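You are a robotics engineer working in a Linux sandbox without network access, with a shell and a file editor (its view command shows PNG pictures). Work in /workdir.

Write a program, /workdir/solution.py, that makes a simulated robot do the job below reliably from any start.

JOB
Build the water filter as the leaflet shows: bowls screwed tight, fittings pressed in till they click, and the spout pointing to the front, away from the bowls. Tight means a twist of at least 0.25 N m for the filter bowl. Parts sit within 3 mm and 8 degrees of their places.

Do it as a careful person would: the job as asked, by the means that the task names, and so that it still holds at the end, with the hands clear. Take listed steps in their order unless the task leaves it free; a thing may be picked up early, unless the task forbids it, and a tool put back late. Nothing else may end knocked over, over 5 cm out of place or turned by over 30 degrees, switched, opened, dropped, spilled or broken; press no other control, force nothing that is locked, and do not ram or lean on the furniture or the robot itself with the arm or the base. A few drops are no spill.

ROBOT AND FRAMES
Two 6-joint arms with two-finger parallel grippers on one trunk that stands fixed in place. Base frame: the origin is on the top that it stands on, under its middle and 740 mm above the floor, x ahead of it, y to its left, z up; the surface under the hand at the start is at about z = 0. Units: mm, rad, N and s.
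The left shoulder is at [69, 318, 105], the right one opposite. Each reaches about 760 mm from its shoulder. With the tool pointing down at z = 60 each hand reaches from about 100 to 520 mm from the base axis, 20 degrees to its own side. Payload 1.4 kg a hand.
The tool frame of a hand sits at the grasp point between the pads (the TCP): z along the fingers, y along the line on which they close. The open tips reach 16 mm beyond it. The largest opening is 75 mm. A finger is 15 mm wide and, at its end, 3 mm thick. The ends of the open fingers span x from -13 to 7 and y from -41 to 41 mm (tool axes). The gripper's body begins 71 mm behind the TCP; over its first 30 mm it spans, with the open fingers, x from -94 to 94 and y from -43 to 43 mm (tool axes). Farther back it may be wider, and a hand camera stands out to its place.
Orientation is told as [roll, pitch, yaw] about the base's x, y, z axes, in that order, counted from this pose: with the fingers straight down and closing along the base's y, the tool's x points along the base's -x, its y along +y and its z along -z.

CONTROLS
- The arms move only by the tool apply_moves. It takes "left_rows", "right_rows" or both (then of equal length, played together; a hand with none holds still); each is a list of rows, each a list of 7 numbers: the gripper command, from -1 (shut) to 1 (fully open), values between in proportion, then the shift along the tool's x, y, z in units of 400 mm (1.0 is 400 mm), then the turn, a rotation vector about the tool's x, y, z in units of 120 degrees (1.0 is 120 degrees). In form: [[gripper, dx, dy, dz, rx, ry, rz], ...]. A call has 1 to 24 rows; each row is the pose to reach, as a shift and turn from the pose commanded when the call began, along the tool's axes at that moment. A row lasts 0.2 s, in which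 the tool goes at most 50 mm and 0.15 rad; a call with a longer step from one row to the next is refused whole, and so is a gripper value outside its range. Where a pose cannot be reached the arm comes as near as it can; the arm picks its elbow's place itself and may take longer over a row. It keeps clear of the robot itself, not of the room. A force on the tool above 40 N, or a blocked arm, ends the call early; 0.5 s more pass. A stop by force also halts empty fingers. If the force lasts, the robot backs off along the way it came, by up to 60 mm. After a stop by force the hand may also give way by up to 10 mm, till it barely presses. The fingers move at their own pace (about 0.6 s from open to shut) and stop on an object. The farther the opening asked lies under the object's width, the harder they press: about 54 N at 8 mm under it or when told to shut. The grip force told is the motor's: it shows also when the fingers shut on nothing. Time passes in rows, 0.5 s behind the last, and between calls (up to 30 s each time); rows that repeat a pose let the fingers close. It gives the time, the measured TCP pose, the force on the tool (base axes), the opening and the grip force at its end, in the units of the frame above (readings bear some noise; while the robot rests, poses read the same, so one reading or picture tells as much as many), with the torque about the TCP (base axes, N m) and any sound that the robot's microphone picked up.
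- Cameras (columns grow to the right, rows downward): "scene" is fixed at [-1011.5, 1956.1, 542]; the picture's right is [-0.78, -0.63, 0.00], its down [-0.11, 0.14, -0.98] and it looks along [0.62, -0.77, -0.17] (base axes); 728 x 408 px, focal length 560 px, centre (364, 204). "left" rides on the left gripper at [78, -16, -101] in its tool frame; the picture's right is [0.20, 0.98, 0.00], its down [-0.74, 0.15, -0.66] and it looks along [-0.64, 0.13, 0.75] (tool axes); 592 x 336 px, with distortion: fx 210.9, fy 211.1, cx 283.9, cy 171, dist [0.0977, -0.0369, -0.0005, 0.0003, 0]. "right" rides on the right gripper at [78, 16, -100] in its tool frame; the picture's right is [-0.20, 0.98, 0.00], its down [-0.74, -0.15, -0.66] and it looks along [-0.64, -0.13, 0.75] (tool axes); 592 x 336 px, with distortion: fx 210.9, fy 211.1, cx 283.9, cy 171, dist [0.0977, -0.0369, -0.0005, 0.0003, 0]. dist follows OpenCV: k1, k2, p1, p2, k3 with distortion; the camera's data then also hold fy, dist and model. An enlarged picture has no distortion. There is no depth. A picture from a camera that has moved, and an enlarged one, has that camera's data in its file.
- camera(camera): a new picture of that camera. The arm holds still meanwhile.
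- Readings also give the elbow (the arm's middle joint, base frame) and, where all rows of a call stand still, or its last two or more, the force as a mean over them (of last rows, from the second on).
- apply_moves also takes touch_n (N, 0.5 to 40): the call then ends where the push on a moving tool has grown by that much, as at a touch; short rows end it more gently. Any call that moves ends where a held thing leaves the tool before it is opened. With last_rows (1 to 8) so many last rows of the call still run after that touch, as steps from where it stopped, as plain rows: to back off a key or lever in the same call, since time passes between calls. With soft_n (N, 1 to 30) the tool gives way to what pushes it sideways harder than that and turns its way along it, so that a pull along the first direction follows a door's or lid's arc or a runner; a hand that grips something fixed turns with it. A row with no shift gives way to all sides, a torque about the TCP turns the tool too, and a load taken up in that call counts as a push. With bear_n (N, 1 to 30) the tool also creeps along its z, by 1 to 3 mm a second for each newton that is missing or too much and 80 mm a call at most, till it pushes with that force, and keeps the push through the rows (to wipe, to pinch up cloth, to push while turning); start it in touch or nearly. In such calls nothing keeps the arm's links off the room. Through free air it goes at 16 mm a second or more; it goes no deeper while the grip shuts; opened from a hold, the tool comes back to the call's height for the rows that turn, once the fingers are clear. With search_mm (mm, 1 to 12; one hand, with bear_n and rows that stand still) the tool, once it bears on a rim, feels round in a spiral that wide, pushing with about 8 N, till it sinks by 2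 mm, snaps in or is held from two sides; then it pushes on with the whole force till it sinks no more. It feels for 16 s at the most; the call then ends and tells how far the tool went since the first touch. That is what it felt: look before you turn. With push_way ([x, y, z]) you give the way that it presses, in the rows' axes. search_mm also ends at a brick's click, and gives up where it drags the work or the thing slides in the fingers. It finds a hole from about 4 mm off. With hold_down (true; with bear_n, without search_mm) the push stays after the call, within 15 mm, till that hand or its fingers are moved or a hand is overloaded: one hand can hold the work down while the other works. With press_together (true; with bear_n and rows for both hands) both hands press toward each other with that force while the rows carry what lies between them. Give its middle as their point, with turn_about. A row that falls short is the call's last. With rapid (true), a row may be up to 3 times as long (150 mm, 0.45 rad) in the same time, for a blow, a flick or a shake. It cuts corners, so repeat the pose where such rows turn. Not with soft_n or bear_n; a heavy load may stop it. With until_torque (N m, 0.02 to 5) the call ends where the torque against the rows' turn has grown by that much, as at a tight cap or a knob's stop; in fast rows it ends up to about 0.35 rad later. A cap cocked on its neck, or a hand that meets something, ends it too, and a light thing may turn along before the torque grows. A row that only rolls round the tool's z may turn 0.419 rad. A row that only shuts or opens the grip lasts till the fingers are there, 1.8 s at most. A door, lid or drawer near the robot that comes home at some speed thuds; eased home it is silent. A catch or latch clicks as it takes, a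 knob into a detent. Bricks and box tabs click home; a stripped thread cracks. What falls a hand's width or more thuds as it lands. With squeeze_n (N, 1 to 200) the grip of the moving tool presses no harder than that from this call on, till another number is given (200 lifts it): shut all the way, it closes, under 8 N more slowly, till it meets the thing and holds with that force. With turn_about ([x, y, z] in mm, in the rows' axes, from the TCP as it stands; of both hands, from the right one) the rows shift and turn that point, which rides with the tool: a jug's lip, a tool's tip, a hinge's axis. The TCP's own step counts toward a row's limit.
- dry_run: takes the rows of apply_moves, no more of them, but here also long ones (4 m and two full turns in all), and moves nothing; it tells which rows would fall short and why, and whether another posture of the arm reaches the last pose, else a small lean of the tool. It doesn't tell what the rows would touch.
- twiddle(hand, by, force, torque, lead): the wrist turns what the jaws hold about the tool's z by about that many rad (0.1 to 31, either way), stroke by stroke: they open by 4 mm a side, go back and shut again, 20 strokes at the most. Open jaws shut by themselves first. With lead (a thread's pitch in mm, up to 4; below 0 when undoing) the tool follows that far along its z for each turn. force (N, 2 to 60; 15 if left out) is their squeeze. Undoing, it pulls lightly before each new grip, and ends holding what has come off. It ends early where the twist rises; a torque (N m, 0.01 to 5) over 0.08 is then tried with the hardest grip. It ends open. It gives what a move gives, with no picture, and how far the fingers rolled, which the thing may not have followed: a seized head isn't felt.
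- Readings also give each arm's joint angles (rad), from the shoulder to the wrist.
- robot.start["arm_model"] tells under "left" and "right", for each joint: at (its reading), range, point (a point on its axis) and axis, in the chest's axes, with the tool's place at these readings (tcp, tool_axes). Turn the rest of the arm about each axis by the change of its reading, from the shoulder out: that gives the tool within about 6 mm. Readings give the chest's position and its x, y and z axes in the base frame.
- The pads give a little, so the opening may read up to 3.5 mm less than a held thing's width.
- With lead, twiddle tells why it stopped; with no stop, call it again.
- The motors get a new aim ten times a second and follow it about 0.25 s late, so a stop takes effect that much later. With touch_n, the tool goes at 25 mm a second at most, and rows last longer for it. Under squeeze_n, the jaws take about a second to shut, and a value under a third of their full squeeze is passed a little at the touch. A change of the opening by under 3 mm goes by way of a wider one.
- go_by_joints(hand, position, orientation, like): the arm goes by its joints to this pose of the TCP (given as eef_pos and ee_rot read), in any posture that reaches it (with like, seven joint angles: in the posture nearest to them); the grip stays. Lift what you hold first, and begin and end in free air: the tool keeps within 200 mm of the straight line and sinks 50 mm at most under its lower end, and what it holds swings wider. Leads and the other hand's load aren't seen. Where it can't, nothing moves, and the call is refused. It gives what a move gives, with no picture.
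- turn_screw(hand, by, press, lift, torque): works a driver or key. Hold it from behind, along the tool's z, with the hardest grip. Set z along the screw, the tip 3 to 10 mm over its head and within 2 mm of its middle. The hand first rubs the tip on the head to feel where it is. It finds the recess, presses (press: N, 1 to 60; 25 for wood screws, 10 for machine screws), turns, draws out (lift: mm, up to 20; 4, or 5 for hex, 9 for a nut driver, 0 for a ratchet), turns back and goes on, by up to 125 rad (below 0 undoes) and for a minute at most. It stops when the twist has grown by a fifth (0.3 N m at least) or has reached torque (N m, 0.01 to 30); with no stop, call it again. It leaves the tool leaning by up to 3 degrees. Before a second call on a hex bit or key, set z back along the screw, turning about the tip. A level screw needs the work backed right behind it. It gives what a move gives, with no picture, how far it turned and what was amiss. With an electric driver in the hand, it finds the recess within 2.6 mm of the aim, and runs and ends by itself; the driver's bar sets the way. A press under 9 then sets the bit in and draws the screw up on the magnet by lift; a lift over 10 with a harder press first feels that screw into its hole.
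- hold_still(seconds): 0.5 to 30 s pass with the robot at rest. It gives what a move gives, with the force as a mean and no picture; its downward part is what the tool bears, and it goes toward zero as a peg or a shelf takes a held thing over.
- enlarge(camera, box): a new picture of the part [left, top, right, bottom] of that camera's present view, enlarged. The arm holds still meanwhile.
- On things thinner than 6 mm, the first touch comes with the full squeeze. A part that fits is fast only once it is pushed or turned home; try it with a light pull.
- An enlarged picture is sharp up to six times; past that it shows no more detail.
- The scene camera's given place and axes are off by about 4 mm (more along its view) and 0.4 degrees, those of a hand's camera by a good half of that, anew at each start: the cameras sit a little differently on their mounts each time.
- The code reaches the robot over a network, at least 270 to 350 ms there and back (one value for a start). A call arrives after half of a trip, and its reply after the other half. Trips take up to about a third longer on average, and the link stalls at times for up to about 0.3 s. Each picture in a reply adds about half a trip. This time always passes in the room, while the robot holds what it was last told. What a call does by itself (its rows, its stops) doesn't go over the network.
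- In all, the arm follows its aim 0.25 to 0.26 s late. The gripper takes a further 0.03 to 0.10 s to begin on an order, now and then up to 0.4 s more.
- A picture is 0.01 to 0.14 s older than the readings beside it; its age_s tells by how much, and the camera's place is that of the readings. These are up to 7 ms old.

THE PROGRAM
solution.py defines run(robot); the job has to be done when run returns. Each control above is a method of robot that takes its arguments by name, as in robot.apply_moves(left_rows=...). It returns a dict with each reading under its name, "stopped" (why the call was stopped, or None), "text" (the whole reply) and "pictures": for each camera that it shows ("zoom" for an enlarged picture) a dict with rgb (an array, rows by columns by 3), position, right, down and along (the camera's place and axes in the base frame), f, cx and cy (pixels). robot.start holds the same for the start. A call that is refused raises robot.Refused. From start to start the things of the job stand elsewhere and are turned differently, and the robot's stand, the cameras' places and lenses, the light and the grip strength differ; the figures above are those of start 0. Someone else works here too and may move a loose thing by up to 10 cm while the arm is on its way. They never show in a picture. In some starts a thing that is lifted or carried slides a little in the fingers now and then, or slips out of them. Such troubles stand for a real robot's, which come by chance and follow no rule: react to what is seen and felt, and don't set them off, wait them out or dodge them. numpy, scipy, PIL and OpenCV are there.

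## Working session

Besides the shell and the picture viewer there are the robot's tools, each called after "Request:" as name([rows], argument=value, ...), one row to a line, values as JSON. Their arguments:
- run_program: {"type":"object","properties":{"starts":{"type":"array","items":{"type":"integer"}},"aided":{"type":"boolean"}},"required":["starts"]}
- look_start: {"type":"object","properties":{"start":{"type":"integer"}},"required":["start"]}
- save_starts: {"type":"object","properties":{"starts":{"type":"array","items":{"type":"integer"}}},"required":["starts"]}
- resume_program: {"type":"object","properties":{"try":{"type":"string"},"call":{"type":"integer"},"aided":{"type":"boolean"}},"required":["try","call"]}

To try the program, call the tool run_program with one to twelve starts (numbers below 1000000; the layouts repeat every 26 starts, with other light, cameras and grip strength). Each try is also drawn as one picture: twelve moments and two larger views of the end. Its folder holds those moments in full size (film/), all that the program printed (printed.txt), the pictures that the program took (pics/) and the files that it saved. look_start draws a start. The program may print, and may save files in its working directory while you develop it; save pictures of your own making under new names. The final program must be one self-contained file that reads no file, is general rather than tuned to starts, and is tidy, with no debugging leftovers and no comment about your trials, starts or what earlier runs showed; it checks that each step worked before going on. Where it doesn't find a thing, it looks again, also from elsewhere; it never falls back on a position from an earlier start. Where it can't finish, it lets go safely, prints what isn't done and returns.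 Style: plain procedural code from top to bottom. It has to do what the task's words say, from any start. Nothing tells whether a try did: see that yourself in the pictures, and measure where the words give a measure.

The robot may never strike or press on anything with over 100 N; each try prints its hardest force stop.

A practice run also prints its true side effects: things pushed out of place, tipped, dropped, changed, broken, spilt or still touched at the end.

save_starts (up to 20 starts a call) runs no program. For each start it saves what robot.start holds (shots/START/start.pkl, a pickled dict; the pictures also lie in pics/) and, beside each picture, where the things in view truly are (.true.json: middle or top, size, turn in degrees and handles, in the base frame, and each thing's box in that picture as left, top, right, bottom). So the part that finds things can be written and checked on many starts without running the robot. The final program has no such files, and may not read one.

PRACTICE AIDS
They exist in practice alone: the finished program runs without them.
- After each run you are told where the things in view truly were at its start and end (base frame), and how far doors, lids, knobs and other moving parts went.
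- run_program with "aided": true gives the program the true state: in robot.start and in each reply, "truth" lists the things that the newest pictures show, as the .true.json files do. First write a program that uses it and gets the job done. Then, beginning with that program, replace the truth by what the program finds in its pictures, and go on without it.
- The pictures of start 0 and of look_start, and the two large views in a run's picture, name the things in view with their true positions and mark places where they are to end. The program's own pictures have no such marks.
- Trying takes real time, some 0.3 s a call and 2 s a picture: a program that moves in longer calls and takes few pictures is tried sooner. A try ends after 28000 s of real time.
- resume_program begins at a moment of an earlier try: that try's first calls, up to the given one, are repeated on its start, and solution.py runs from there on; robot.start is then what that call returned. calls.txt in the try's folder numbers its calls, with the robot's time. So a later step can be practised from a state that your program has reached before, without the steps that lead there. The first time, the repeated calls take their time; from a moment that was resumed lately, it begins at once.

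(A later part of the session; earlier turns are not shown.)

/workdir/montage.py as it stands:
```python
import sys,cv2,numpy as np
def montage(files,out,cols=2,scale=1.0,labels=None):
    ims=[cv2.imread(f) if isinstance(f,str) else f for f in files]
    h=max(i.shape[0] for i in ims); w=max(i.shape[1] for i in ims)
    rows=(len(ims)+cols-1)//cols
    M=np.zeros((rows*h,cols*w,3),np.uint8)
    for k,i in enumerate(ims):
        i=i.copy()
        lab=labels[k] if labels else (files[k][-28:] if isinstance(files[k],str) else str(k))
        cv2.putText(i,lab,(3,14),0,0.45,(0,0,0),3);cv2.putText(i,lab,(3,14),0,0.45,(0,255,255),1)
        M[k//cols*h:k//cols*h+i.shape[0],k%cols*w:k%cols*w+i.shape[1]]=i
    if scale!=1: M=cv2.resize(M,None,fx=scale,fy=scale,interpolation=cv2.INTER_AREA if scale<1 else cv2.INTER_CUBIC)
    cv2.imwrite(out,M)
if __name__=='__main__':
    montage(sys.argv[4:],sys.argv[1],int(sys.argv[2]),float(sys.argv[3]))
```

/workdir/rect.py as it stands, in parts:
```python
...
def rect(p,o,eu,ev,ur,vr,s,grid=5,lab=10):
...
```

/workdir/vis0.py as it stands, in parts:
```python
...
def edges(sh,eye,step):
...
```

View /workdir/tmp/m.png

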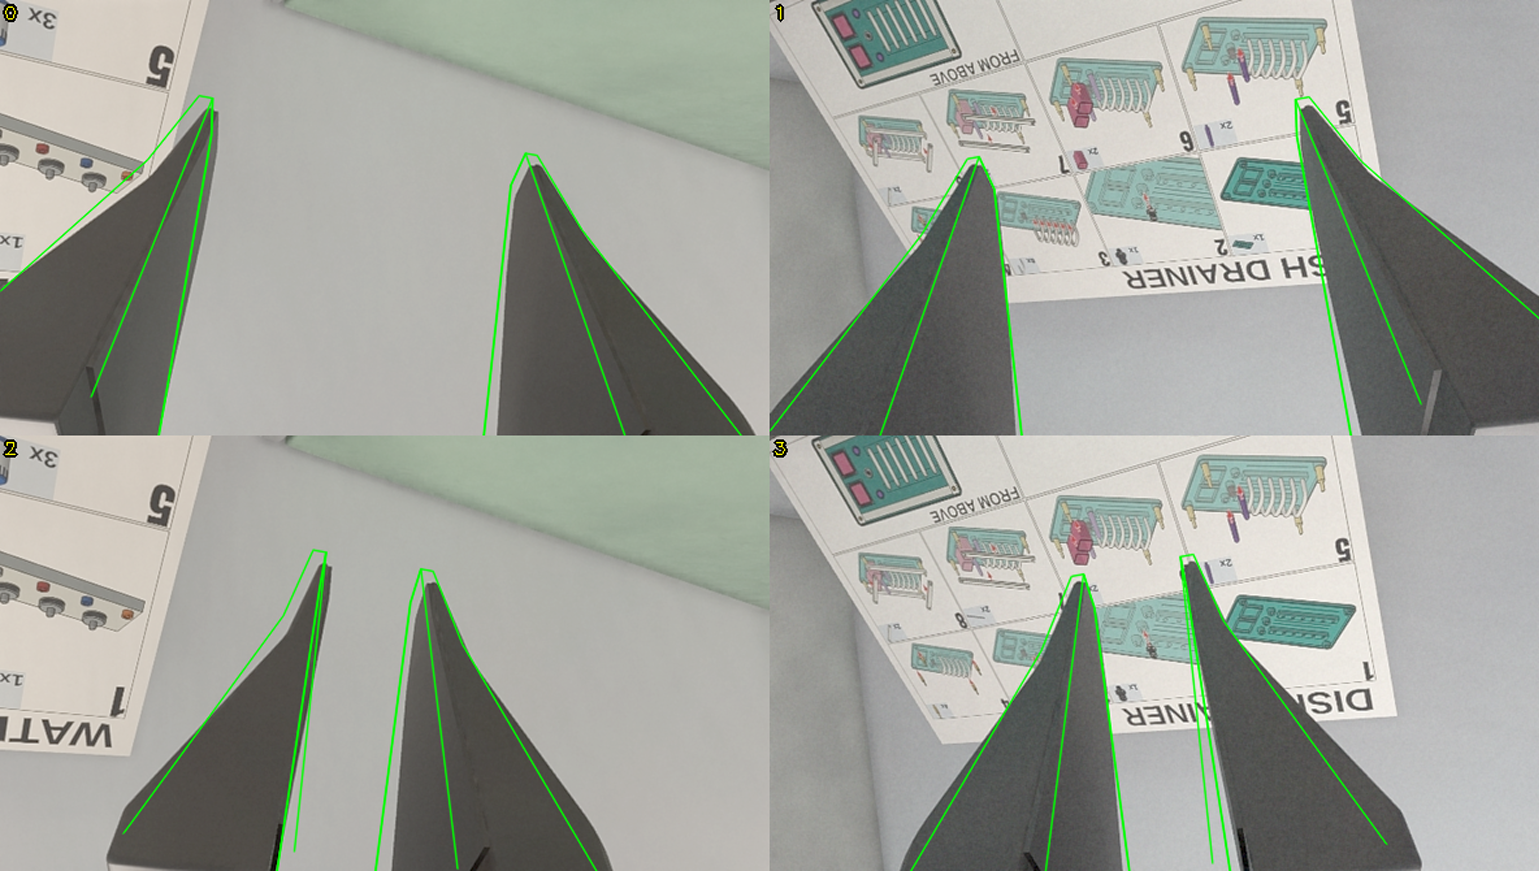

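```bash
cd /workdir; cat > t.py <<'E'
from rect import *
import json,glob
L=lambda s:pickle.load(open(f'shots/{s}/start.pkl','rb'))['pictures']['scene']
ims=[rect(L(s),np.zeros(3),np.array([1.,0,0]),np.array([0,0,1.]),r,(-20,620),.9,50,100) for s,r in((0,(-250,150)),(2,(-250,150)))]
ims+=[rect(L(3),np.array([0,-300,0.]),np.array([1.,0,0]),np.array([0,0,1.]),(-150,250),(-20,620),.9,50,100)]
ims+=[rect(L(2),np.array([0,300,0.]),np.array([1.,0,0]),np.array([0,0,1.]),(-150,250),(-20,620),.9,50,100)]
cv2.imwrite('tmp/m.png',np.hstack(ims))
ims=[rect(L(s),np.zeros(3),np.array([1.,0,0]),np.array([0,1.,0]),(-100,800),(-400,600),.55,50,100) for s in(15,21,27)]
cv2.imwrite('tmp/m2.png',np.hstack(ims))
E
python3 t.py
```

```text
(no output)
```

View /workdir/tmp/m.png

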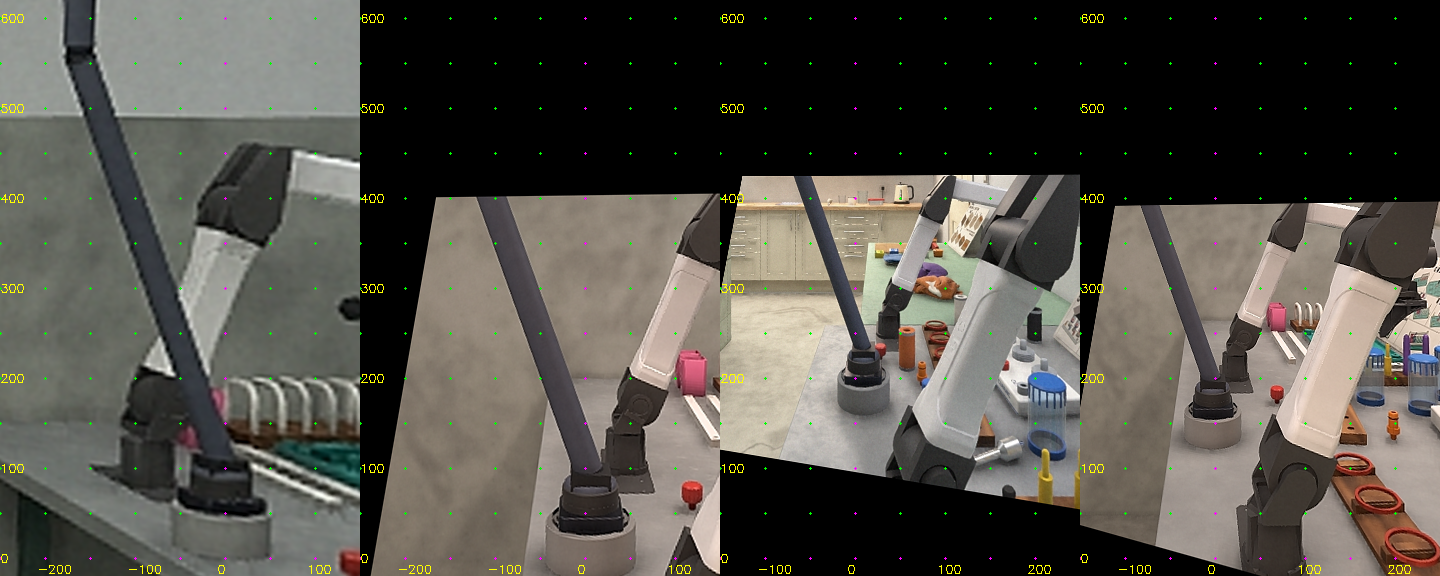

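View /workdir/tmp/m2.png

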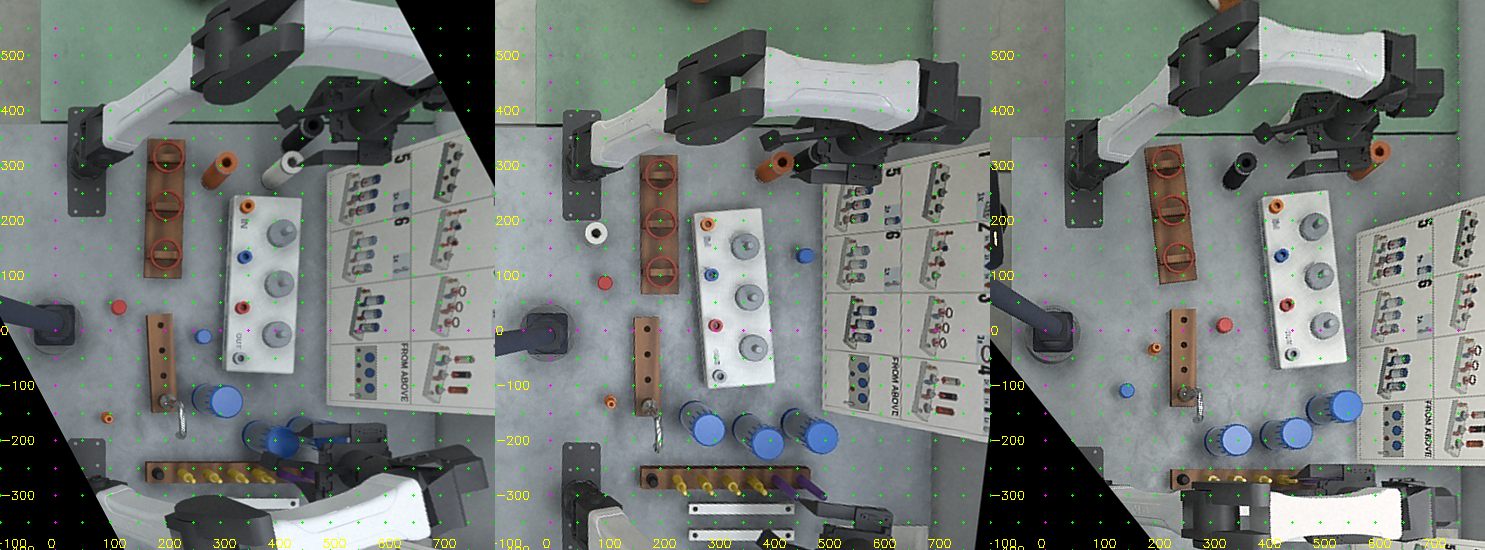

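```bash
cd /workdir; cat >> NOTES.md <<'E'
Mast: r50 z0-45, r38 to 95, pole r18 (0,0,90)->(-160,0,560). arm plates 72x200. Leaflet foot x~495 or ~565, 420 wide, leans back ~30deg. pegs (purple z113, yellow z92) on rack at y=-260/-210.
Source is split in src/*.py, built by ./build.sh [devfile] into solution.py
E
mkdir -p src; cat > src/a_head.py <<'E'
"""Builds the water filter as its leaflet shows.

Order: nipple and knobs, seal rings, cartridges, bowls, spout. The arms first calibrate themselves on
the filter base, whose shape is known. All places are then measured with the hand cameras, by fitting
the outlines of the parts to the pictures. Units: mm, rad, N. Poses are 4 x 4 matrices.
"""
import itertools

import cv2
import numpy as np
from scipy import ndimage
from scipy.sparse.csgraph import dijkstra
from scipy.spatial.transform import Rotation

DEG = np.pi / 180
SIDE = {"left": 1, "right": -1}
ARMS = {}
WORLD = {}
RANDOM = np.random.default_rng(0)


class Trouble(Exception):
    """A step didn't work."""


# ---------------------------------------------------------------- poses

def pose(turn=np.eye(3), place=(0, 0, 0)):
    turn, place = np.asarray(turn, float), np.asarray(place, float)
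    out = np.zeros(np.broadcast_shapes(turn.shape[:-2], place.shape[:-1]) + (4, 4))
    out[..., :3, :3], out[..., :3, 3], out[..., 3, 3] = turn, place, 1
    return out


def shift(x, y, z):
    return pose(place=np.stack(np.broadcast_arrays(x, y, z), -1))


def about(axis, angle):
    """Turn about the x, y or z axis (0, 1, 2)."""
    i, j = (axis + 1) % 3, (axis + 2) % 3
    out = np.zeros(np.shape(angle) + (4, 4)) + np.eye(4)
    out[..., i, i] = out[..., j, j] = np.cos(angle)
    out[..., j, i], out[..., i, j] = np.sin(angle), -np.sin(angle)
    return out


def inv(frame):
    return np.linalg.inv(frame)


def place(frame, points):
    return np.asarray(points) @ np.swapaxes(frame[..., :3, :3], -1, -2) + (
        frame[..., None, :3, 3] if frame.ndim > 2 else frame[:3, 3])


def from_six(six):
    return pose(cv2.Rodrigues(np.array(six[3:], float))[0], six[:3])


def to_six(frame):
    return np.r_[frame[:3, 3], Rotation.from_matrix(frame[:3, :3]).as_rotvec()]


def unit(vector):
    return vector / np.linalg.norm(vector, axis=-1, keepdims=True)


def frame_along(start, end):
    """A frame at start whose z points to end."""
    z = unit(np.subtract(end, start, dtype=float))
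    x = unit(np.cross(np.eye(3)[np.abs(z).argmin()], z))
    return pose(np.stack([x, np.cross(z, x), z], 1), start)


def angle_between(a, b):
    return np.arccos(np.clip(unit(a) @ unit(b), -1, 1))


E
cat > src/b_shapes.py <<'E'
# ---------------------------------------------------------------- shapes
# A shape is a list of (lathe, pose). A lathe is a turned body about z: its outer and inner profile as
# (radius, height), and the circles that show as edges in a picture.

def lathe(outer, inner=(), circles=None):
    return {"outer": np.array(outer, float), "inner": np.array(inner, float),
            "circles": list(outer) + list(inner) if circles is None else circles}


def tube(points, radius):
    return [(lathe([(radius, 0), (radius, np.linalg.norm(np.subtract(b, a)))], circles=[]), frame_along(a, b))
            for a, b in zip(points, points[1:])]


def moved(frame, shape):
    return [(body, frame @ at) for body, at in shape]


STEM = [(3.6, 0), (4.9, 1.5), (4.9, 12)]
HOOK = [(0, 0, 48), (0, 0, 104)] + [(0, -26 + 26 * np.cos(a), 104 + 21.5 * np.sin(a))
                                    for a in np.arange(30, 181, 30) * DEG] + [(0, -52, 88)]
SHAPES = {
    "knob": [(lathe(STEM + [(11, 12.01), (13, 14), (13, 31), (11, 33)],
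                    circles=[(3.6, 0), (11, 12), (13, 14), (13, 31), (11, 33)]), pose())],
    "nipple": [(lathe(STEM + [(10.5, 12.01), (10.5, 22), (8, 22.01), (8, 43), (6, 46)],
                      circles=[(3.6, 0), (10.5, 12), (10.5, 22), (8.3, 36), (8.3, 38), (6, 46), (4, 46)]), pose())],
    "ring": [(lathe([(27.5, 0), (27.5, 5)], [(23.9, 0), (23.9, 5)]), pose())],
    "cartridge": [(lathe([(18, 0), (18, 85)], [(9.7, 0), (7.7, 2), (7.7, 83), (9.7, 85)],
                         [(18, 0), (18, 6), (18, 79), (18, 85), (7.7, 2), (7.7, 83)]), pose())],
    "bowl": [(lathe([(27.3, 0), (27.3, 12)], [(23.7, 0), (23.7, 12)]), pose()),
             (lathe([(27.2, 101), (27.2, 104), (24, 107)]), pose())],
    "spout": [(lathe(STEM + [(13.5, 12.01), (13.5, 40), (5.7, 48)],
                     circles=[(3.6, 0), (13.5, 12), (13.5, 40)]), pose())] + tube(HOOK, 5.7),
}
# Cylinders that enclose each kind of part: (start, end, radius).
HULLS = {
    "knob": [((0, 0, 0), (0, 0, 12), 5), ((0, 0, 12), (0, 0, 33), 13)],
    "nipple": [((0, 0, 0), (0, 0, 12), 5), ((0, 0, 12), (0, 0, 22), 10.5), ((0, 0, 22), (0, 0, 46), 8.5)],
    "ring": [((0, 0, 0), (0, 0, 5), 27.5)],
    "cartridge": [((0, 0, 0), (0, 0, 85), 18)],
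    "bowl": [((0, 0, 0), (0, 0, 107), 27.5)],
    "spout": [((0, 0, 0), (0, 0, 12), 5), ((0, 0, 12), (0, 0, 44), 13.5)]
    + [(a, b, 5.7) for a, b in zip(HOOK[::2], HOOK[2::2])],
}

# The filter base: x runs from IN to OUT, the ports are on the side of -y, z = 0 is the table.
DECK, PORT_TOP, HEAD_TOP, PEG_TOP = 32.2, 46.4, 50.0, 72.0
PORTS = [(x, -40) for x in (-135, -45, 45, 135)]
HEADS = [(x, 23) for x in (-90, 0, 90)]
PORT = lathe([(11, DECK), (11, PORT_TOP)], [(5.3, DECK), (5.3, PORT_TOP - 1.2), (6.4, PORT_TOP)],
             [(11, DECK), (11, PORT_TOP), (5.3, PORT_TOP - 1.2)])
HEAD = lathe([(23.3, DECK), (23.3, HEAD_TOP - 2), (21.3, HEAD_TOP), (7, HEAD_TOP + 0.01), (7, PEG_TOP - 3),
              (5.2, PEG_TOP)], circles=[(23.3, DECK), (23.3, HEAD_TOP - 2), (5.2, PEG_TOP)])
BASE = [(PORT, shift(x, y, 0)) for x, y in PORTS] + [(HEAD, shift(x, y, 0)) for x, y in HEADS]

# The parts in the leaflet's order: name, kind, colour, seat on the base.
STEPS = [("hose nipple", "nipple", "orange", shift(*PORTS[0], PORT_TOP - 12)),
         ("blue knob", "knob", "blue", shift(*PORTS[1], PORT_TOP - 12)),
         ("red knob", "knob", "red", shift(*PORTS[2], PORT_TOP - 12))]
STEPS += [(f"seal ring {i + 1}", "ring", "red", shift(*HEADS[i], DECK)) for i in range(3)]
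STEPS += [(f"{name} cartridge", "cartridge", colour, shift(*head, HEAD_TOP)) for name, colour, head in
          zip(("sediment", "carbon", "ceramic"), ("white", "black", "orange"), HEADS)]
STEPS += [(f"bowl {i + 1}", "bowl", "blue", shift(*HEADS[i], DECK + 5)) for i in range(3)]
STEPS += [("spout", "spout", "chrome", shift(*PORTS[3], PORT_TOP - 12))]


E
cat > src/c_arm.py <<'E'
# ---------------------------------------------------------------- the arms' geometry
# Joint angles: base, shoulder, elbow, wrist pitch, wrist swing, roll; signed alike for both arms.

LOW = np.array([-2.4, -1.535, 0.40, -1.535, -1.535, -2.059])
HIGH = np.array([2.4, 2.059, 3.0, 1.535, 1.535, 2.059])
MIDDLE = np.array([0, 0.5, 1.3, 1.0, 0, 0])
STIFFNESS = np.array([80, 80, 80, 10, 10, 10]) * 1000.0
FRICTION = np.array([0.4, 0.9, 0.9, 0.75, 0.75, 0.7]) * DEG
BASE_PLAY = 0.18 * DEG
DOWN = about(1, np.pi)
FULL_OPENING = 75.0


def links(hand, q):
    """The frame of each joint and, last, of the tool."""
    q = np.moveaxis(np.asarray(q), -1, 0)
    base = shift(60, 300 * SIDE[hand], 105) @ about(2, q[0])
    shoulder = base @ shift(20, 0, 0) @ about(1, q[1])
    elbow = shoulder @ shift(0, 0, 264) @ about(1, q[2] - np.pi / 2)
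    pitch = elbow @ shift(245, 0, 60) @ about(1, q[3] - np.pi / 2)
    swing = pitch @ shift(0, 0, -74) @ about(0, q[4])
    roll = swing @ about(2, q[5])
    return base, shoulder, elbow, pitch, swing, roll, roll @ DOWN @ shift(44, 0, 166.3)


def solve_joints(hand, tool):
    """Joint angles for a tool pose; NaN where the arm is too short."""
    wrist = tool @ shift(-44, 0, -166.3)
    x, y, z = np.moveaxis(wrist[..., :3, 3] - [60, 300 * SIDE[hand], 105], -1, 0)
    heading = np.arctan2(y, x)
    m = about(2, -heading) @ tool @ DOWN
    pitch = np.arctan2(m[..., 0, 2], m[..., 2, 2])
    out, up = np.hypot(x, y) - 20 + 74 * np.sin(pitch), z + 74 * np.cos(pitch)
    forearm = np.hypot(245, 60)
    cosine = (out ** 2 + up ** 2 - 264 ** 2 - forearm ** 2) / (2 * 264 * forearm)
    bend = np.arccos(np.where(np.abs(cosine) <= 1, cosine, np.nan))
    shoulder = np.arctan2(out, up) - np.arctan2(forearm * np.sin(bend), 264 + forearm * cosine)
    elbow = bend + np.arctan2(60, 245)
    return np.stack([heading, shoulder, elbow, pitch + np.pi - shoulder - elbow,
                     -np.arcsin(np.clip(m[..., 1, 2], -1, 1)), np.arctan2(m[..., 1, 0], m[..., 1, 1])], -1)


def jacobian(hand, q, point):
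    """How a point that rides with the tool moves, and how the tool turns, for each joint."""
    frames = links(hand, q)
    axes = np.array([frame[:3, axis] for frame, axis in zip(frames, (2, 1, 1, 1, 0, 2))])
    return np.vstack([np.cross(axes, [point - frame[:3, 3] for frame in frames[:6]]).T, axes.T])


# The readings are not the truth. Each arm's error is: joint offsets, joint gains, a shift and turn of
# its foot, a shift and turn of its camera. Plans are made in true terms, orders in the readings' terms.
ERROR_SPREAD = np.r_[[2.5 * DEG] * 6, [0.02] * 6, [15] * 3, [0.4 * DEG] * 3, [2.5] * 3, [0.25 * DEG] * 3]


def true_joints(error, read):
    return read + error[:6] + error[6:12] * (read - MIDDLE)


def read_joints(hand, q):
    error = ARMS[hand]["error"]
    return (q - error[:6] + error[6:12] * MIDDLE) / (1 + error[6:12])


def foot(hand):
    return from_six(ARMS[hand]["error"][12:18])


def camera_mount(hand):
    return from_six(ARMS[hand]["error"][18:]) @ ARMS[hand]["mount"]


def tool_at(hand, q):
    return foot(hand) @ links(hand, q)[-1]


def joints_for(hand, tool):
    return solve_joints(hand, inv(foot(hand)) @ tool)


def joints_now(hand):
    arm = ARMS[hand]
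    return true_joints(arm["error"], arm["read"] + arm["play"])


def tool_now(hand):
    return tool_at(hand, joints_now(hand))


def joint_room(hand, q):
    """Distance to the nearest joint limit; negative where the pose is out of reach."""
    read = read_joints(hand, q)
    return np.nan_to_num(np.minimum(read - LOW, HIGH - read).min(-1), nan=-1.0)


E
cat > src/d_clear.py <<'E'
# ---------------------------------------------------------------- clearance
# The arm is a set of balls. An obstacle is (pose of its middle, half sizes, round or not, slack); slack
# is credited to things that the fingers are meant to come close to.

def finger_balls():
    balls = []
    for z, back, thickness in ((14.5, -3, 3), (8, -10, 4.5), (0, -18, 6), (-10, -27, 7.5), (-22, -38, 11),
                               (-35, -50, 15), (-48, -76, 19), (-61, -94, 22)):
        r = thickness / 2
        count = int(np.clip((7 - back) / (1.5 * thickness), 2, 5))
        balls += [(x, r, z, r) for x in np.linspace(back + r, 7 - r, count)]
    return np.array(balls)


FINGER = finger_balls()
PALM = np.array([(x, y, -72, 15) for x in (-82, -57, -32, -7) for y in (-26, 0, 26)]
                + [(-44, 0, z, 30) for z in (-105, -135, -165)] + [(-85, 0, -95, 15)])


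def hand_balls(hand, opening):
    side = -SIDE[hand]
    finger = FINGER + [0, opening / 2, 0, 0]
    camera = [(x, side * x / 5, -118 + x / 10, 7) for x in (0, 20, 40, 60)] + [(84, side * 17, -108, 17)]
    return np.vstack([finger, finger * [1, -1, 1, 1], PALM, camera])


def part_balls(kind, frame):
    """Balls that stand for a part: along the axis of thin pieces, round the rims of thick ones."""
    balls = []
    for start, end, radius in HULLS[kind]:
        length = np.linalg.norm(np.subtract(end, start))
        r = min(radius, length / 2, 8)
        turns = np.arange(0, 360, 45) * DEG if radius > 1.5 * r else [0]
        wide = radius - r if radius > 1.5 * r else 0
        points = [(wide * np.cos(a), wide * np.sin(a), z) for a in turns
                  for z in np.linspace(r, length - r, int(length / (3 * r + wide)) + 1 + (length > 2 * r))]
        balls += [(*p, r if wide else radius) for p in place(frame @ frame_along(start, end), points)]
    return np.array(balls)


def rod(start, end, radius, slack=0):
    half = np.linalg.norm(np.subtract(end, start)) / 2
    return frame_along(start, end) @ shift(0, 0, half), (radius, radius, half), True, slack


def block(frame, half, slack=0):
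    return frame, half, False, slack


def part_rods(kind, frame, slack=0):
    return [rod(place(frame, a), place(frame, b), radius, slack) for a, b, radius in HULLS[kind]]


def distances(points, obstacle):
    frame, half, is_round, slack = obstacle
    local = np.abs((points - frame[:3, 3]) @ frame[:3, :3])
    if is_round:
        a, b = np.hypot(local[..., 0], local[..., 1]) - half[0], local[..., 2] - half[2]
        return np.hypot(np.maximum(a, 0), np.maximum(b, 0)) + np.minimum(np.maximum(a, b), 0) + slack
    over = local - half
    return np.linalg.norm(np.maximum(over, 0), axis=-1) + np.minimum(over.max(-1), 0) + slack


def robot_obstacles(hand):
    """The mast, both arms' feet and the other arm."""
    other = "left" if hand == "right" else "right"
    frames = [foot(other) @ frame for frame in links(other, joints_now(other))]
    shoulder, elbow, pitch, swing, tool = (frames[i] for i in (1, 2, 3, 4, 6))
    out = [rod((0, 0, 0), (0, 0, 48), 52), rod((0, 0, 0), (0, 0, 100), 42), rod((0, 0, 90), (-165, 0, 570), 22),
           rod(place(shoulder, (0, 0, -40)), place(shoulder, (0, 0, 305)), 45),
           rod(place(elbow, (-30, 0, 50)), place(pitch, (0, 0, 0)), 45),
           rod(place(pitch, (0, 0, 40)), place(swing, (0, 0, -40)), 85),
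           block(tool @ shift(0, 0, -75), (105, 65, 95))]
    for side in SIDE.values():
        out += [block(shift(60, 300 * side, 0), (38, 102, 8)), rod((60, 300 * side, 0), (60, 300 * side, 80), 42)]
    return out


def thing_obstacles(skip=None, slack=0):
    """All that stands on the table. With slack, the hand may come close to the table and to the base."""
    out = [block(shift(300, 0, -500), (3000, 3000, 500), slack)] + WORLD["fixtures"]
    base = WORLD["base"]
    if base is not None:
        out = out + [block(base, (155, 60, DECK), slack)]
        for spots, top, radius in ((PORTS, PORT_TOP, 11), (HEADS, HEAD_TOP, 23.3), (HEADS, PEG_TOP, 7)):
            out += [rod(place(base, (x, y, 0)), place(base, (x, y, top)), radius, slack / 2) for x, y in spots]
        for kind, seat in WORLD["fitted"]:
            out += part_rods(kind, base @ seat, slack / 2 if kind == "ring" else 0)
    for part in WORLD["loose"]:
        if part is not skip:
            out += part_rods(part["kind"], part["pose"])
    return out


def clearance(hand, q, opening, obstacles, load=None, limit=40.0):
    """For each posture, the least distance of the arm and its load to the obstacles and to itself."""
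    q = np.atleast_2d(q)
    _, shoulder, elbow, pitch, swing, _, tool = (foot(hand) @ frame for frame in links(hand, q))
    balls = hand_balls(hand, opening)
    balls = balls if load is None else np.vstack([balls, load])
    near = place(tool, balls[:, :3])
    local = place(inv(shoulder), near)
    own = np.linalg.norm(local - np.clip(local, [0, 0, 0], [0, 0, 264]), axis=-1) - 42 - balls[:, 3]
    least = np.minimum(own.min(1), limit)
    points = np.concatenate([near, place(swing, [(55, 0, 0)]), place(pitch, [(0, 0, 0), (45, 0, -35)]),
                             place(elbow, [(x, 0, 55) for x in (0, 60, 120, 180)]),
                             place(shoulder, [(0, 0, z) for z in (140, 200, 264)])], 1)
    radii = np.r_[balls[:, 3], 36, 42, 30, [38] * 4, 38, 42, 45]
    low, high = (points - radii[:, None]).min((0, 1)), (points + radii[:, None]).max((0, 1))
    for obstacle in obstacles:
        frame, half = obstacle[:2]
        reach = np.abs(frame[:3, :3]) @ half + limit
        close = (np.abs(points - frame[:3, 3]) < reach + radii[:, None]).all(-1) if (
            (frame[:3, 3] + reach > low) & (frame[:3, 3] - reach < high)).all() else None
        if close is not None and close.any():
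            rows, columns = np.nonzero(close)
            np.minimum.at(least, rows, distances(points[close], obstacle) - radii[columns])
    return least


E
cat > src/e_move.py <<'E'
# ---------------------------------------------------------------- moving

def take_readings(reply):
    for hand, arm in ARMS.items():
        turn = Rotation.from_euler("xyz", reply[f"{hand}_ee_rot"]).as_matrix()
        read = solve_joints(hand, pose(turn @ DOWN[:3, :3], reply[f"{hand}_eef_pos"]))
        if np.isnan(read).any():
            angles, side = np.delete(reply[f"{hand}_joint angles"], 2), SIDE[hand]
            read = (angles - [0, 0, 0, 0, np.pi / 2, 0]) * [-side, 1, 1, 1, side, side]
        arm["play"][0] = np.clip(arm["play"][0] - (read - arm.get("read", read))[0], -BASE_PLAY, BASE_PLAY)
        arm.update(read=read, width=reply[f"{hand}_width"], force=np.array(reply[f"{hand}_force"]),
                   moment=np.array(reply[f"{hand}_moment"]))
    WORLD["heard"] += " ".join(line for line in reply["text"].splitlines() if "sound" in line.lower())


def steps_needed(poses, step, turn):
    change = inv(poses[:-1]) @ poses[1:]
    turns = np.arccos(np.clip((np.trace(change[:, :3, :3], axis1=1, axis2=2) - 1) / 2, -1, 1))
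    return np.maximum(np.linalg.norm(change[:, :3, 3], axis=1) / step, turns / turn)


def send(hand, orders, rest=2, **options):
    """Plays a list of motor aims, then stands still for some rows. Raises Trouble if the call is stopped."""
    arm = ARMS[hand]
    aims = [arm["order"]]
    for order in np.clip(orders, LOW - [0, 0, 0.1, 0, 0, 0], HIGH):
        between = np.linspace(aims[-1], order, 9)
        count = int(8 * steps_needed(links(hand, between)[-1], 46, 0.14).max()) + 1
        aims += list(np.linspace(aims[-1], order, count + 1)[1:])
    aims = aims[1:] + [aims[-1]] * rest
    for first in range(0, len(aims), 24):
        batch = np.array(aims[first:first + 24])
        changes = inv(links(hand, arm["order"])[-1]) @ links(hand, batch)[-1]
        rows = [[arm["grip"], *(to_six(change) / np.repeat([400, 120 * DEG], 3)).tolist()] for change in changes]
        reply = WORLD["robot"].apply_moves(**{f"{hand}_rows": rows}, **options)
        take_readings(reply)
        arm["order"] = batch[-1]
        if reply["stopped"]:
            arm["order"], arm["lost"] = arm["read"].copy(), True
            raise Trouble(f"the {hand} arm was stopped: {reply['stopped']}")


def renew_order(hand):
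    """Rows count from the last order, which a stop leaves unknown: gives one in absolute terms."""
    arm = ARMS[hand]
    tool = links(hand, arm["order"])[-1]
    turn = Rotation.from_matrix((tool @ DOWN)[:3, :3]).as_euler("xyz")
    arm["lost"] = False
    try:
        take_readings(WORLD["robot"].go_by_joints(hand=hand, position=tool[:3, 3].tolist(), orientation=turn.tolist()))
    except WORLD["robot"].Refused:
        arm["lost"] = True


def follow(hand, path, push=None, rest=2, learn=True, **options):
    """Moves through true joint angles. Each motor is led by the lag that its friction causes, and by the
    deflection that a wanted push (joint torques) needs."""
    arm = ARMS[hand]
    last, orders = joints_now(hand), []
    for q in path:
        going = np.abs(q - last) > 0.04 * DEG
        arm["way"] = np.where(going, (q > last).astype(int), arm["way"])
        lead = arm["lag"][arm["way"], range(6)]
        arm["lead"] = np.where(going, lead, 0.7 * lead + 0.3 * arm["lag"].mean(0))
        play = np.r_[BASE_PLAY * (2 * arm["way"][0] - 1) if going[0] else -arm["play"][0], np.zeros(5)]
        orders.append(read_joints(hand, q) + play + arm["lead"] + (0 if push is None else push / STIFFNESS))
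        last = np.where(going, q, last)
    send(hand, orders, rest, **options)
    if learn:
        seen = arm["order"] - arm["read"]
        sign = 2 * arm["way"] - 1
        seen = sign * np.clip(sign * seen, -0.5 * FRICTION, 3 * FRICTION)
        arm["lag"][arm["way"], range(6)] = np.where(going, seen, arm["lag"][arm["way"], range(6)])


def miss(hand, goal, tip):
    """How far a point of the tool's frame is from where the goal pose would put it, and the turn between."""
    now = tool_now(hand)
    return place(goal, tip) - place(now, tip), np.linalg.norm(to_six(inv(now) @ goal)[3:])


def settle(hand, goal, tip=(0, 0, 8), within=0.7, tries=6):
    """Works the tool onto a pose in free air."""
    for _ in range(tries):
        off, turn = miss(hand, goal, tip)
        if np.linalg.norm(off) < within and turn < within * DEG:
            return
        follow(hand, [reachable(hand, goal)], rest=3)


def reachable(hand, tools):
    q = joints_for(hand, tools)
    if np.min(joint_room(hand, q)) < -0.02:
        raise Trouble(f"a pose is out of the {hand} arm's reach")
    return q


def straight(start, end, step=12.0):
    six = to_six(inv(start) @ end)
    count = int(max(np.linalg.norm(six[:3]) / step, np.linalg.norm(six[3:]) / (step / 200))) + 1
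    return np.array([start @ from_six(six * k / count) for k in range(1, count + 1)])


def glide(hand, goal, step=12.0, **options):
    follow(hand, reachable(hand, straight(tool_now(hand), goal, step)), **options)


def set_opening(hand, opening, **options):
    arm = ARMS[hand]
    arm["grip"] = float(np.clip(2 * opening / FULL_OPENING - 1, -1, 1))
    send(hand, [arm["order"]], rest=3, **options)


def load_balls(hand):
    held = ARMS[hand]["held"]
    return None if held is None else part_balls(held["kind"], held["in_hand"])


def travel(hand, goal, opening=None):
    """Goes to true joint angles by a way that keeps clear of everything known."""
    arm = ARMS[hand]
    start, load = joints_now(hand), load_balls(hand)
    wide = max(arm["width"], opening or 0)
    obstacles = thing_obstacles() + robot_obstacles(hand)
    ends = np.array([start, goal])
    at_ends = clearance(hand, ends, wide, obstacles, load)
    end_points = tool_at(hand, ends)[:, :3, 3]
    lifts = shift(0, 0, np.array([20, 45, 80, 130]))[:, None] @ tool_at(hand, ends)
    raised = ends[RANDOM.integers(2, size=90)] + RANDOM.normal(size=(90, 6)) * [0.15, 0.3, 0.25, 0.3, 0.2, 0.3]
    raised += RANDOM.random((90, 1)) * [0, -0.6, -0.1, -0.3, 0, 0]
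    upright = np.array([(q[0], -0.2, 1.3, 1.0, 0, q[5]) for q in ends])
    nodes = np.vstack([ends, joints_for(hand, lifts).reshape(-1, 6), upright, raised])
    nodes = nodes[np.r_[True, True, joint_room(hand, nodes[2:]) > 0.02]]

    def is_clear(q, margin):
        away = np.linalg.norm(tool_at(hand, q)[:, None, :3, 3] - end_points, axis=-1)
        needed = np.minimum(margin, (np.minimum(at_ends, margin) - 3 + 0.12 * away).min(1))
        return clearance(hand, q, wide, obstacles, load) >= needed

    for margin in (28, 15, 7):
        free = nodes[np.r_[True, True, is_clear(nodes[2:], margin)]]
        cost = np.linalg.norm((free[:, None] - free) * [450, 400, 350, 240, 170, 100], axis=-1) + 25
        checked = set()
        for _ in range(150):
            length, before = dijkstra(cost, indices=1, return_predecessors=True)
            if not np.isfinite(length[0]):
                break
            route = [0]
            while route[-1] != 1:
                route.append(before[route[-1]])
            legs = list(zip(route, route[1:]))
            for a, b in (leg for leg in legs if leg not in checked):
                if not is_clear(np.linspace(free[a], free[b], int(cost[a, b] / 12) + 2), margin).all():
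                    cost[a, b] = cost[b, a] = np.inf
                    break
                checked.add((a, b))
            else:
                if opening is not None:
                    arm["grip"] = 2 * opening / FULL_OPENING - 1
                for a, b in legs:
                    fine = np.linspace(free[a], free[b], 21)
                    count = int(20 * steps_needed(links(hand, fine)[-1], 40, 0.13).max()) + 1
                    eased = np.r_[np.arange(1, count) / count, 1 - 0.4 / count, 1]
                    follow(hand, free[a] + eased[:, None] * (free[b] - free[a]), rest=3 if b == 1 else 0, learn=b == 1)
                if arm["lost"]:
                    renew_order(hand)
                return
    raise Trouble(f"no clear way for the {hand} arm")


def park(hand):
    """Raises an arm out of the other's way."""
    goal = np.array([0.9 * SIDE[hand], -0.2, 1.3, 1.0, 0, 0])
    if np.abs(joints_now(hand) - goal).max() > 0.15:
        travel(hand, goal)


E
cat > src/f_see.py <<'E'
# ---------------------------------------------------------------- pictures

def camera_pose(picture):
    u, _, v = np.linalg.svd(np.stack([picture["right"], picture["down"], picture["along"]], 1))
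    return pose(u @ v, picture["position"])


def lens(picture, squared):
    k = picture.get("dist", (0, 0))
    squared = np.minimum(squared, 3.2)
    return 1 + k[0] * squared + k[1] * squared ** 2


def to_pixels(view, points):
    """Points in the camera's frame to columns and rows."""
    flat = points[..., :2] / np.maximum(points[..., 2:], 1e-3)
    flat = flat * lens(view, (flat ** 2).sum(-1, keepdims=True))
    return flat * [view["f"], view.get("fy", view["f"])] + [view["cx"] - 0.5, view["cy"] - 0.5]


def to_rays(view, pixels):
    bent = (pixels - [view["cx"] - 0.5, view["cy"] - 0.5]) / [view["f"], view.get("fy", view["f"])]
    flat = bent
    for _ in range(10):
        flat = bent / lens(view, (flat ** 2).sum(-1, keepdims=True))
    return unit(np.concatenate([flat, np.ones_like(flat[..., :1])], -1))


def pick(image, pixels, outside=0):
    """The image's values at any array of pixel places."""
    flat = np.clip(pixels.reshape(-1, 2), -9, 9999).astype(np.float32)
    padded = np.pad(flat, ((0, -len(flat) % 512), (0, 0))).reshape(-1, 512, 2)
    values = cv2.remap(image, padded, None, cv2.INTER_LINEAR, borderValue=(outside,) * 4)
    return values.reshape(-1, *image.shape[2:])[:len(flat)].reshape(pixels.shape[:-1] + image.shape[2:])


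def view_camera(view):
    """The true pose of the camera that took a picture, by the present calibration."""
    hand = view["hand"]
    return tool_at(hand, true_joints(ARMS[hand]["error"], view["read"])) @ camera_mount(hand)


def open_pixels(view, hand, opening, shape):
    """1 where the hand's own fingers and palm don't hide the room."""
    mask = np.ones(shape, np.float32)
    outline = np.array([(7, 3, 16), (-3, 3, 16), (7, 8, -10), (-27, 8, -10), (7, 23, -60), (-52, 16, -38)])
    finger = np.vstack([outline, outline * [1, 0, 1]]) + [0, opening / 2, 0]
    palm = np.array(list(itertools.product((-95, 7), (-62, 62), (-58, -72))))
    for points in (finger, finger * [1, -1, 1], palm):
        pixels = to_pixels(view, place(inv(camera_mount(hand)), points))
        cv2.fillConvexPoly(mask, cv2.convexHull(np.clip(pixels, -9999, 9999).astype(np.int32)), 0)
    return cv2.erode(mask, np.ones((2 * int(view["f"] / 130) + 1,) * 2))


def take_view(hand, points=None):
    """A picture from a hand's camera; with points (base frame), one enlarged around them."""
    arm, robot = ARMS[hand], WORLD["robot"]
    if points is None:
        picture = robot.camera(camera=hand)["pictures"][hand]
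    else:
        pixels = to_pixels(arm["lens"], place(inv(tool_now(hand) @ camera_mount(hand)), points))
        size = np.array(arm["lens"]["rgb"].shape[1::-1])
        low, high = np.clip(pixels.min(0) - 14, 0, size), np.clip(pixels.max(0) + 14, 0, size)
        half = size * np.clip(((high - low) / size).max(), 0.25, 1) / 2
        middle = np.clip((low + high) / 2, half, size - half)
        box = [int(round(value)) for value in np.r_[middle - half, middle + half]]
        picture = robot.enlarge(camera=hand, box=box)["pictures"]["zoom"]
    read = solve_joints(hand, camera_pose(picture) @ inv(arm["mount"]))
    view = dict(picture, hand=hand, opening=arm["width"],
                read=(arm["read"] if np.isnan(read).any() else read) + arm["play"])
    return prepare(view)


def prepare(view):
    light = np.log(cv2.GaussianBlur(view["rgb"].astype(np.float32), (0, 0), 0.7) + 25)
    grey = light.mean(2, keepdims=True)
    view["tone"] = 0.6 * grey + 1.2 * (light - grey)
    view["open"] = open_pixels(view, view["hand"], view["opening"], grey.shape[:2])
    return view


# ---------------------------------------------------------------- fitting outlines

def is_inside(body, points):
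    r, z, outer, inner = np.hypot(points[..., 0], points[..., 1]), points[..., 2], body["outer"], body["inner"]
    inside = (z > outer[0, 1] + 0.2) & (z < outer[-1, 1] - 0.2) & (r < np.interp(z, outer[:, 1], outer[:, 0]) - 0.2)
    return inside & (r > np.interp(z, inner[:, 1], inner[:, 0]) + 0.2) if len(inner) else inside


def lathe_edges(body, eye, step):
    """Points and directions of a lathe's circles, and of its sides as seen from the eye."""
    points, directions = [np.zeros((0, 3))], [np.zeros((0, 3))]
    for r, z in body["circles"]:
        a = np.linspace(0, 2 * np.pi, int(np.clip(2 * np.pi * r / step, 8, 100)), endpoint=False)
        points.append(np.stack([r * np.cos(a), r * np.sin(a), 0 * a + z], 1))
        directions.append(np.stack([-np.sin(a), np.cos(a), 0 * a], 1))
    for (r0, z0), (r1, z1) in zip(body["outer"], body["outer"][1:]):
        cosine = (r0 + (r1 - r0) / (z1 - z0) * (eye[2] - z0)) / np.hypot(eye[0], eye[1])
        if z1 - z0 >= 4 and abs(cosine) < 1:
            count = int(np.clip((z1 - z0) / step, 2, 60))
            for a in np.arctan2(eye[1], eye[0]) + np.array([1, -1]) * np.arccos(cosine):
                start, end = (np.array([r * np.cos(a), r * np.sin(a), z]) for r, z in ((r0, z0), (r1, z1)))
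                points.append(start + (np.arange(count)[:, None] + 0.5) / count * (end - start))
                directions.append(np.tile(unit(end - start), (count, 1)))
    return np.vstack(points), np.vstack(directions)


def outline(shape, eye, focal):
    """The edges of a shape that it doesn't hide itself, about four pixels apart, in the shape's frame."""
    points, directions = [], []
    for body, at in shape:
        local = place(inv(at), eye)
        p, d = lathe_edges(body, local, max(1.0, 4 * np.linalg.norm(local) / focal))
        points.append(place(at, p))
        directions.append(d @ at[:3, :3].T)
    points, directions = np.vstack(points), np.vstack(directions)
    rays = points[:, None] + unit(eye - points)[:, None] * np.r_[0.7, 1.5:15:1.5, 15:120:5][:, None]
    shown = np.ones(len(points), bool)
    for body, at in shape:
        shown &= ~is_inside(body, place(inv(at), rays)).any(1)
    return points[shown], directions[shown]


def in_sight(points, eye, obstacles):
    rays = points[:, None] + (eye - points)[:, None] * np.linspace(0.02, 0.9, 28)[:, None]
    shown = np.ones(len(points), bool)
    for obstacle in obstacles:
        shown &= distances(rays, obstacle).min(1) > 0
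    return shown


def find_edges(view, pixels, normals, spread):
    """Along each normal, the offset of the best edge near the pixel, and how distinct it is (0 to 1)."""
    reach = int(2.5 * spread) + 3
    steps = np.arange(-reach, reach + 0.1, 0.5)
    lines = pixels[:, None] + normals[:, None] * steps[:, None]
    along = (normals[:, ::-1] * [1, -1])[:, None]
    tones = pick(view["tone"], np.clip(np.array([lines - along, lines, lines + along]), 0,
                                       np.array(view["tone"].shape[1::-1]) - 1)).mean(0)
    slope = np.linalg.norm(tones[:, 2:] - tones[:, :-2], axis=2)
    inner, steps = slope[:, 1:-1], steps[2:-2]
    distinct = np.where((inner >= slope[:, :-2]) & (inner > slope[:, 2:]), inner ** 2 / (inner ** 2 + 0.04 ** 2), 0)
    best = (distinct * np.sqrt(inner) * np.exp(-0.5 * (steps / spread) ** 2)).argmax(1)
    a, b, c = (slope[np.arange(len(best)), best + k] for k in range(3))
    between = np.clip(0.25 * (a - c) / np.minimum(a - 2 * b + c, -1e-6), -0.25, 0.25)
    return steps[best] + between, distinct[np.arange(len(best)), best]


def fit(views, shape, guess, doubt, search=3.0, hiders=()):
    """Moves a shape from its guessed pose till its edges lie on the pictures' edges. The doubt is the guess's
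    spread along and about its own axes, search the distance in mm over which an edge is sought.
    Gives the pose, the share of edges found, their number, and the weight of the measurement."""
    cameras = [view_camera(view) for view in views]
    six, prior, samples = np.zeros(6), np.diag(1 / np.square(doubt)), []
    for turn, share in enumerate((1, 0.8, 0.6, 0.45, 0.3, 0.15, 0, 0)):
        frame = guess @ from_six(six)
        if turn % 4 == 0:
            samples = []
            for view, camera in zip(views, cameras):
                points, directions = outline(shape, place(inv(frame), camera[:3, 3]), view["f"])
                seen = pick(view["open"], to_pixels(view, place(inv(camera) @ frame, points))) > 0.99
                seen[seen] = in_sight(place(frame, points[seen]), camera[:3, 3], hiders)
                if seen.sum() >= 6:
                    samples.append((view, inv(camera), points[seen], directions[seen]))
            if not samples:
                return {"pose": guess, "score": 0.0, "count": 0, "weight": np.zeros((6, 6))}
        rows = []
        for view, to_camera, points, directions in samples:
            local = place(to_camera @ frame, points)
            pixels = to_pixels(view, local)
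            normals = unit(to_pixels(view, place(to_camera @ frame, points + 0.1 * directions)) - pixels + 1e-9)
            normals = normals[:, ::-1] * [1, -1]
            scale = view["f"] / np.linalg.norm(local, axis=1).mean()
            least = max(1.0, 0.35 * scale)
            spread = least + share * max(search * scale - least, 0)
            offsets, distinct = find_edges(view, pixels, normals, spread)
            pulls = np.stack([((to_pixels(view, place(to_camera @ frame, points + 0.01 * e)) - pixels) * normals).sum(1)
                              for e in np.eye(3)], 1) / 0.01
            rows.append(np.c_[np.c_[pulls, np.cross(points, pulls), offsets] / spread, distinct])
        slopes, offsets, distinct = (np.vstack(rows)[:, k] for k in (slice(6), 6, 7))
        change = np.zeros(6)
        for _ in range(4):
            weights = distinct / (1 + 4 * (offsets - slopes @ change) ** 2)
            weight = slopes.T @ (slopes * weights[:, None])
            change = np.linalg.solve(weight + prior, slopes.T @ (weights * offsets) - prior @ six)
        six = to_six(from_six(six) @ from_six(change))
    found = distinct * (np.abs(offsets - slopes @ change) < 0.8)
    return {"pose": guess @ from_six(six), "score": found.mean(), "count": len(found), "weight": weight}


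E
cat > src/g_survey.py <<'E'
# ---------------------------------------------------------------- colours

def colour_maps(view):
    """For each colour, how well each pixel has it (0 to 1)."""
    if "colours" not in view:
        rgb = cv2.GaussianBlur(view["rgb"].astype(np.float32), (0, 0), 0.6) + 2
        pale = (view["open"] > 0) & (rgb.min(2) > 0.72 * rgb.max(2)) & (rgb[..., 1] < 1.1 * rgb[..., ::2].max(2))
        grey = np.median(rgb[pale], 0) if pale.sum() > 500 else np.full(3, 140, np.float32)
        hue, strength, value = cv2.split(cv2.cvtColor(rgb / grey, cv2.COLOR_RGB2HSV))

        def tint(middle, width, least):
            return (np.clip((width - np.abs((hue - middle + 180) % 360 - 180)) / 4 + 0.5, 0, 1)
                    * np.clip((strength - least) / 0.1 + 0.5, 0, 1) * (value > 0.15))
        view["colours"] = {"red": tint(0, 13, 0.5), "orange": tint(25, 12, 0.62), "blue": tint(217, 17, 0.45)}
    return view["colours"]


# ---------------------------------------------------------------- calibration on the base

def colour_spots(view, colour, height):
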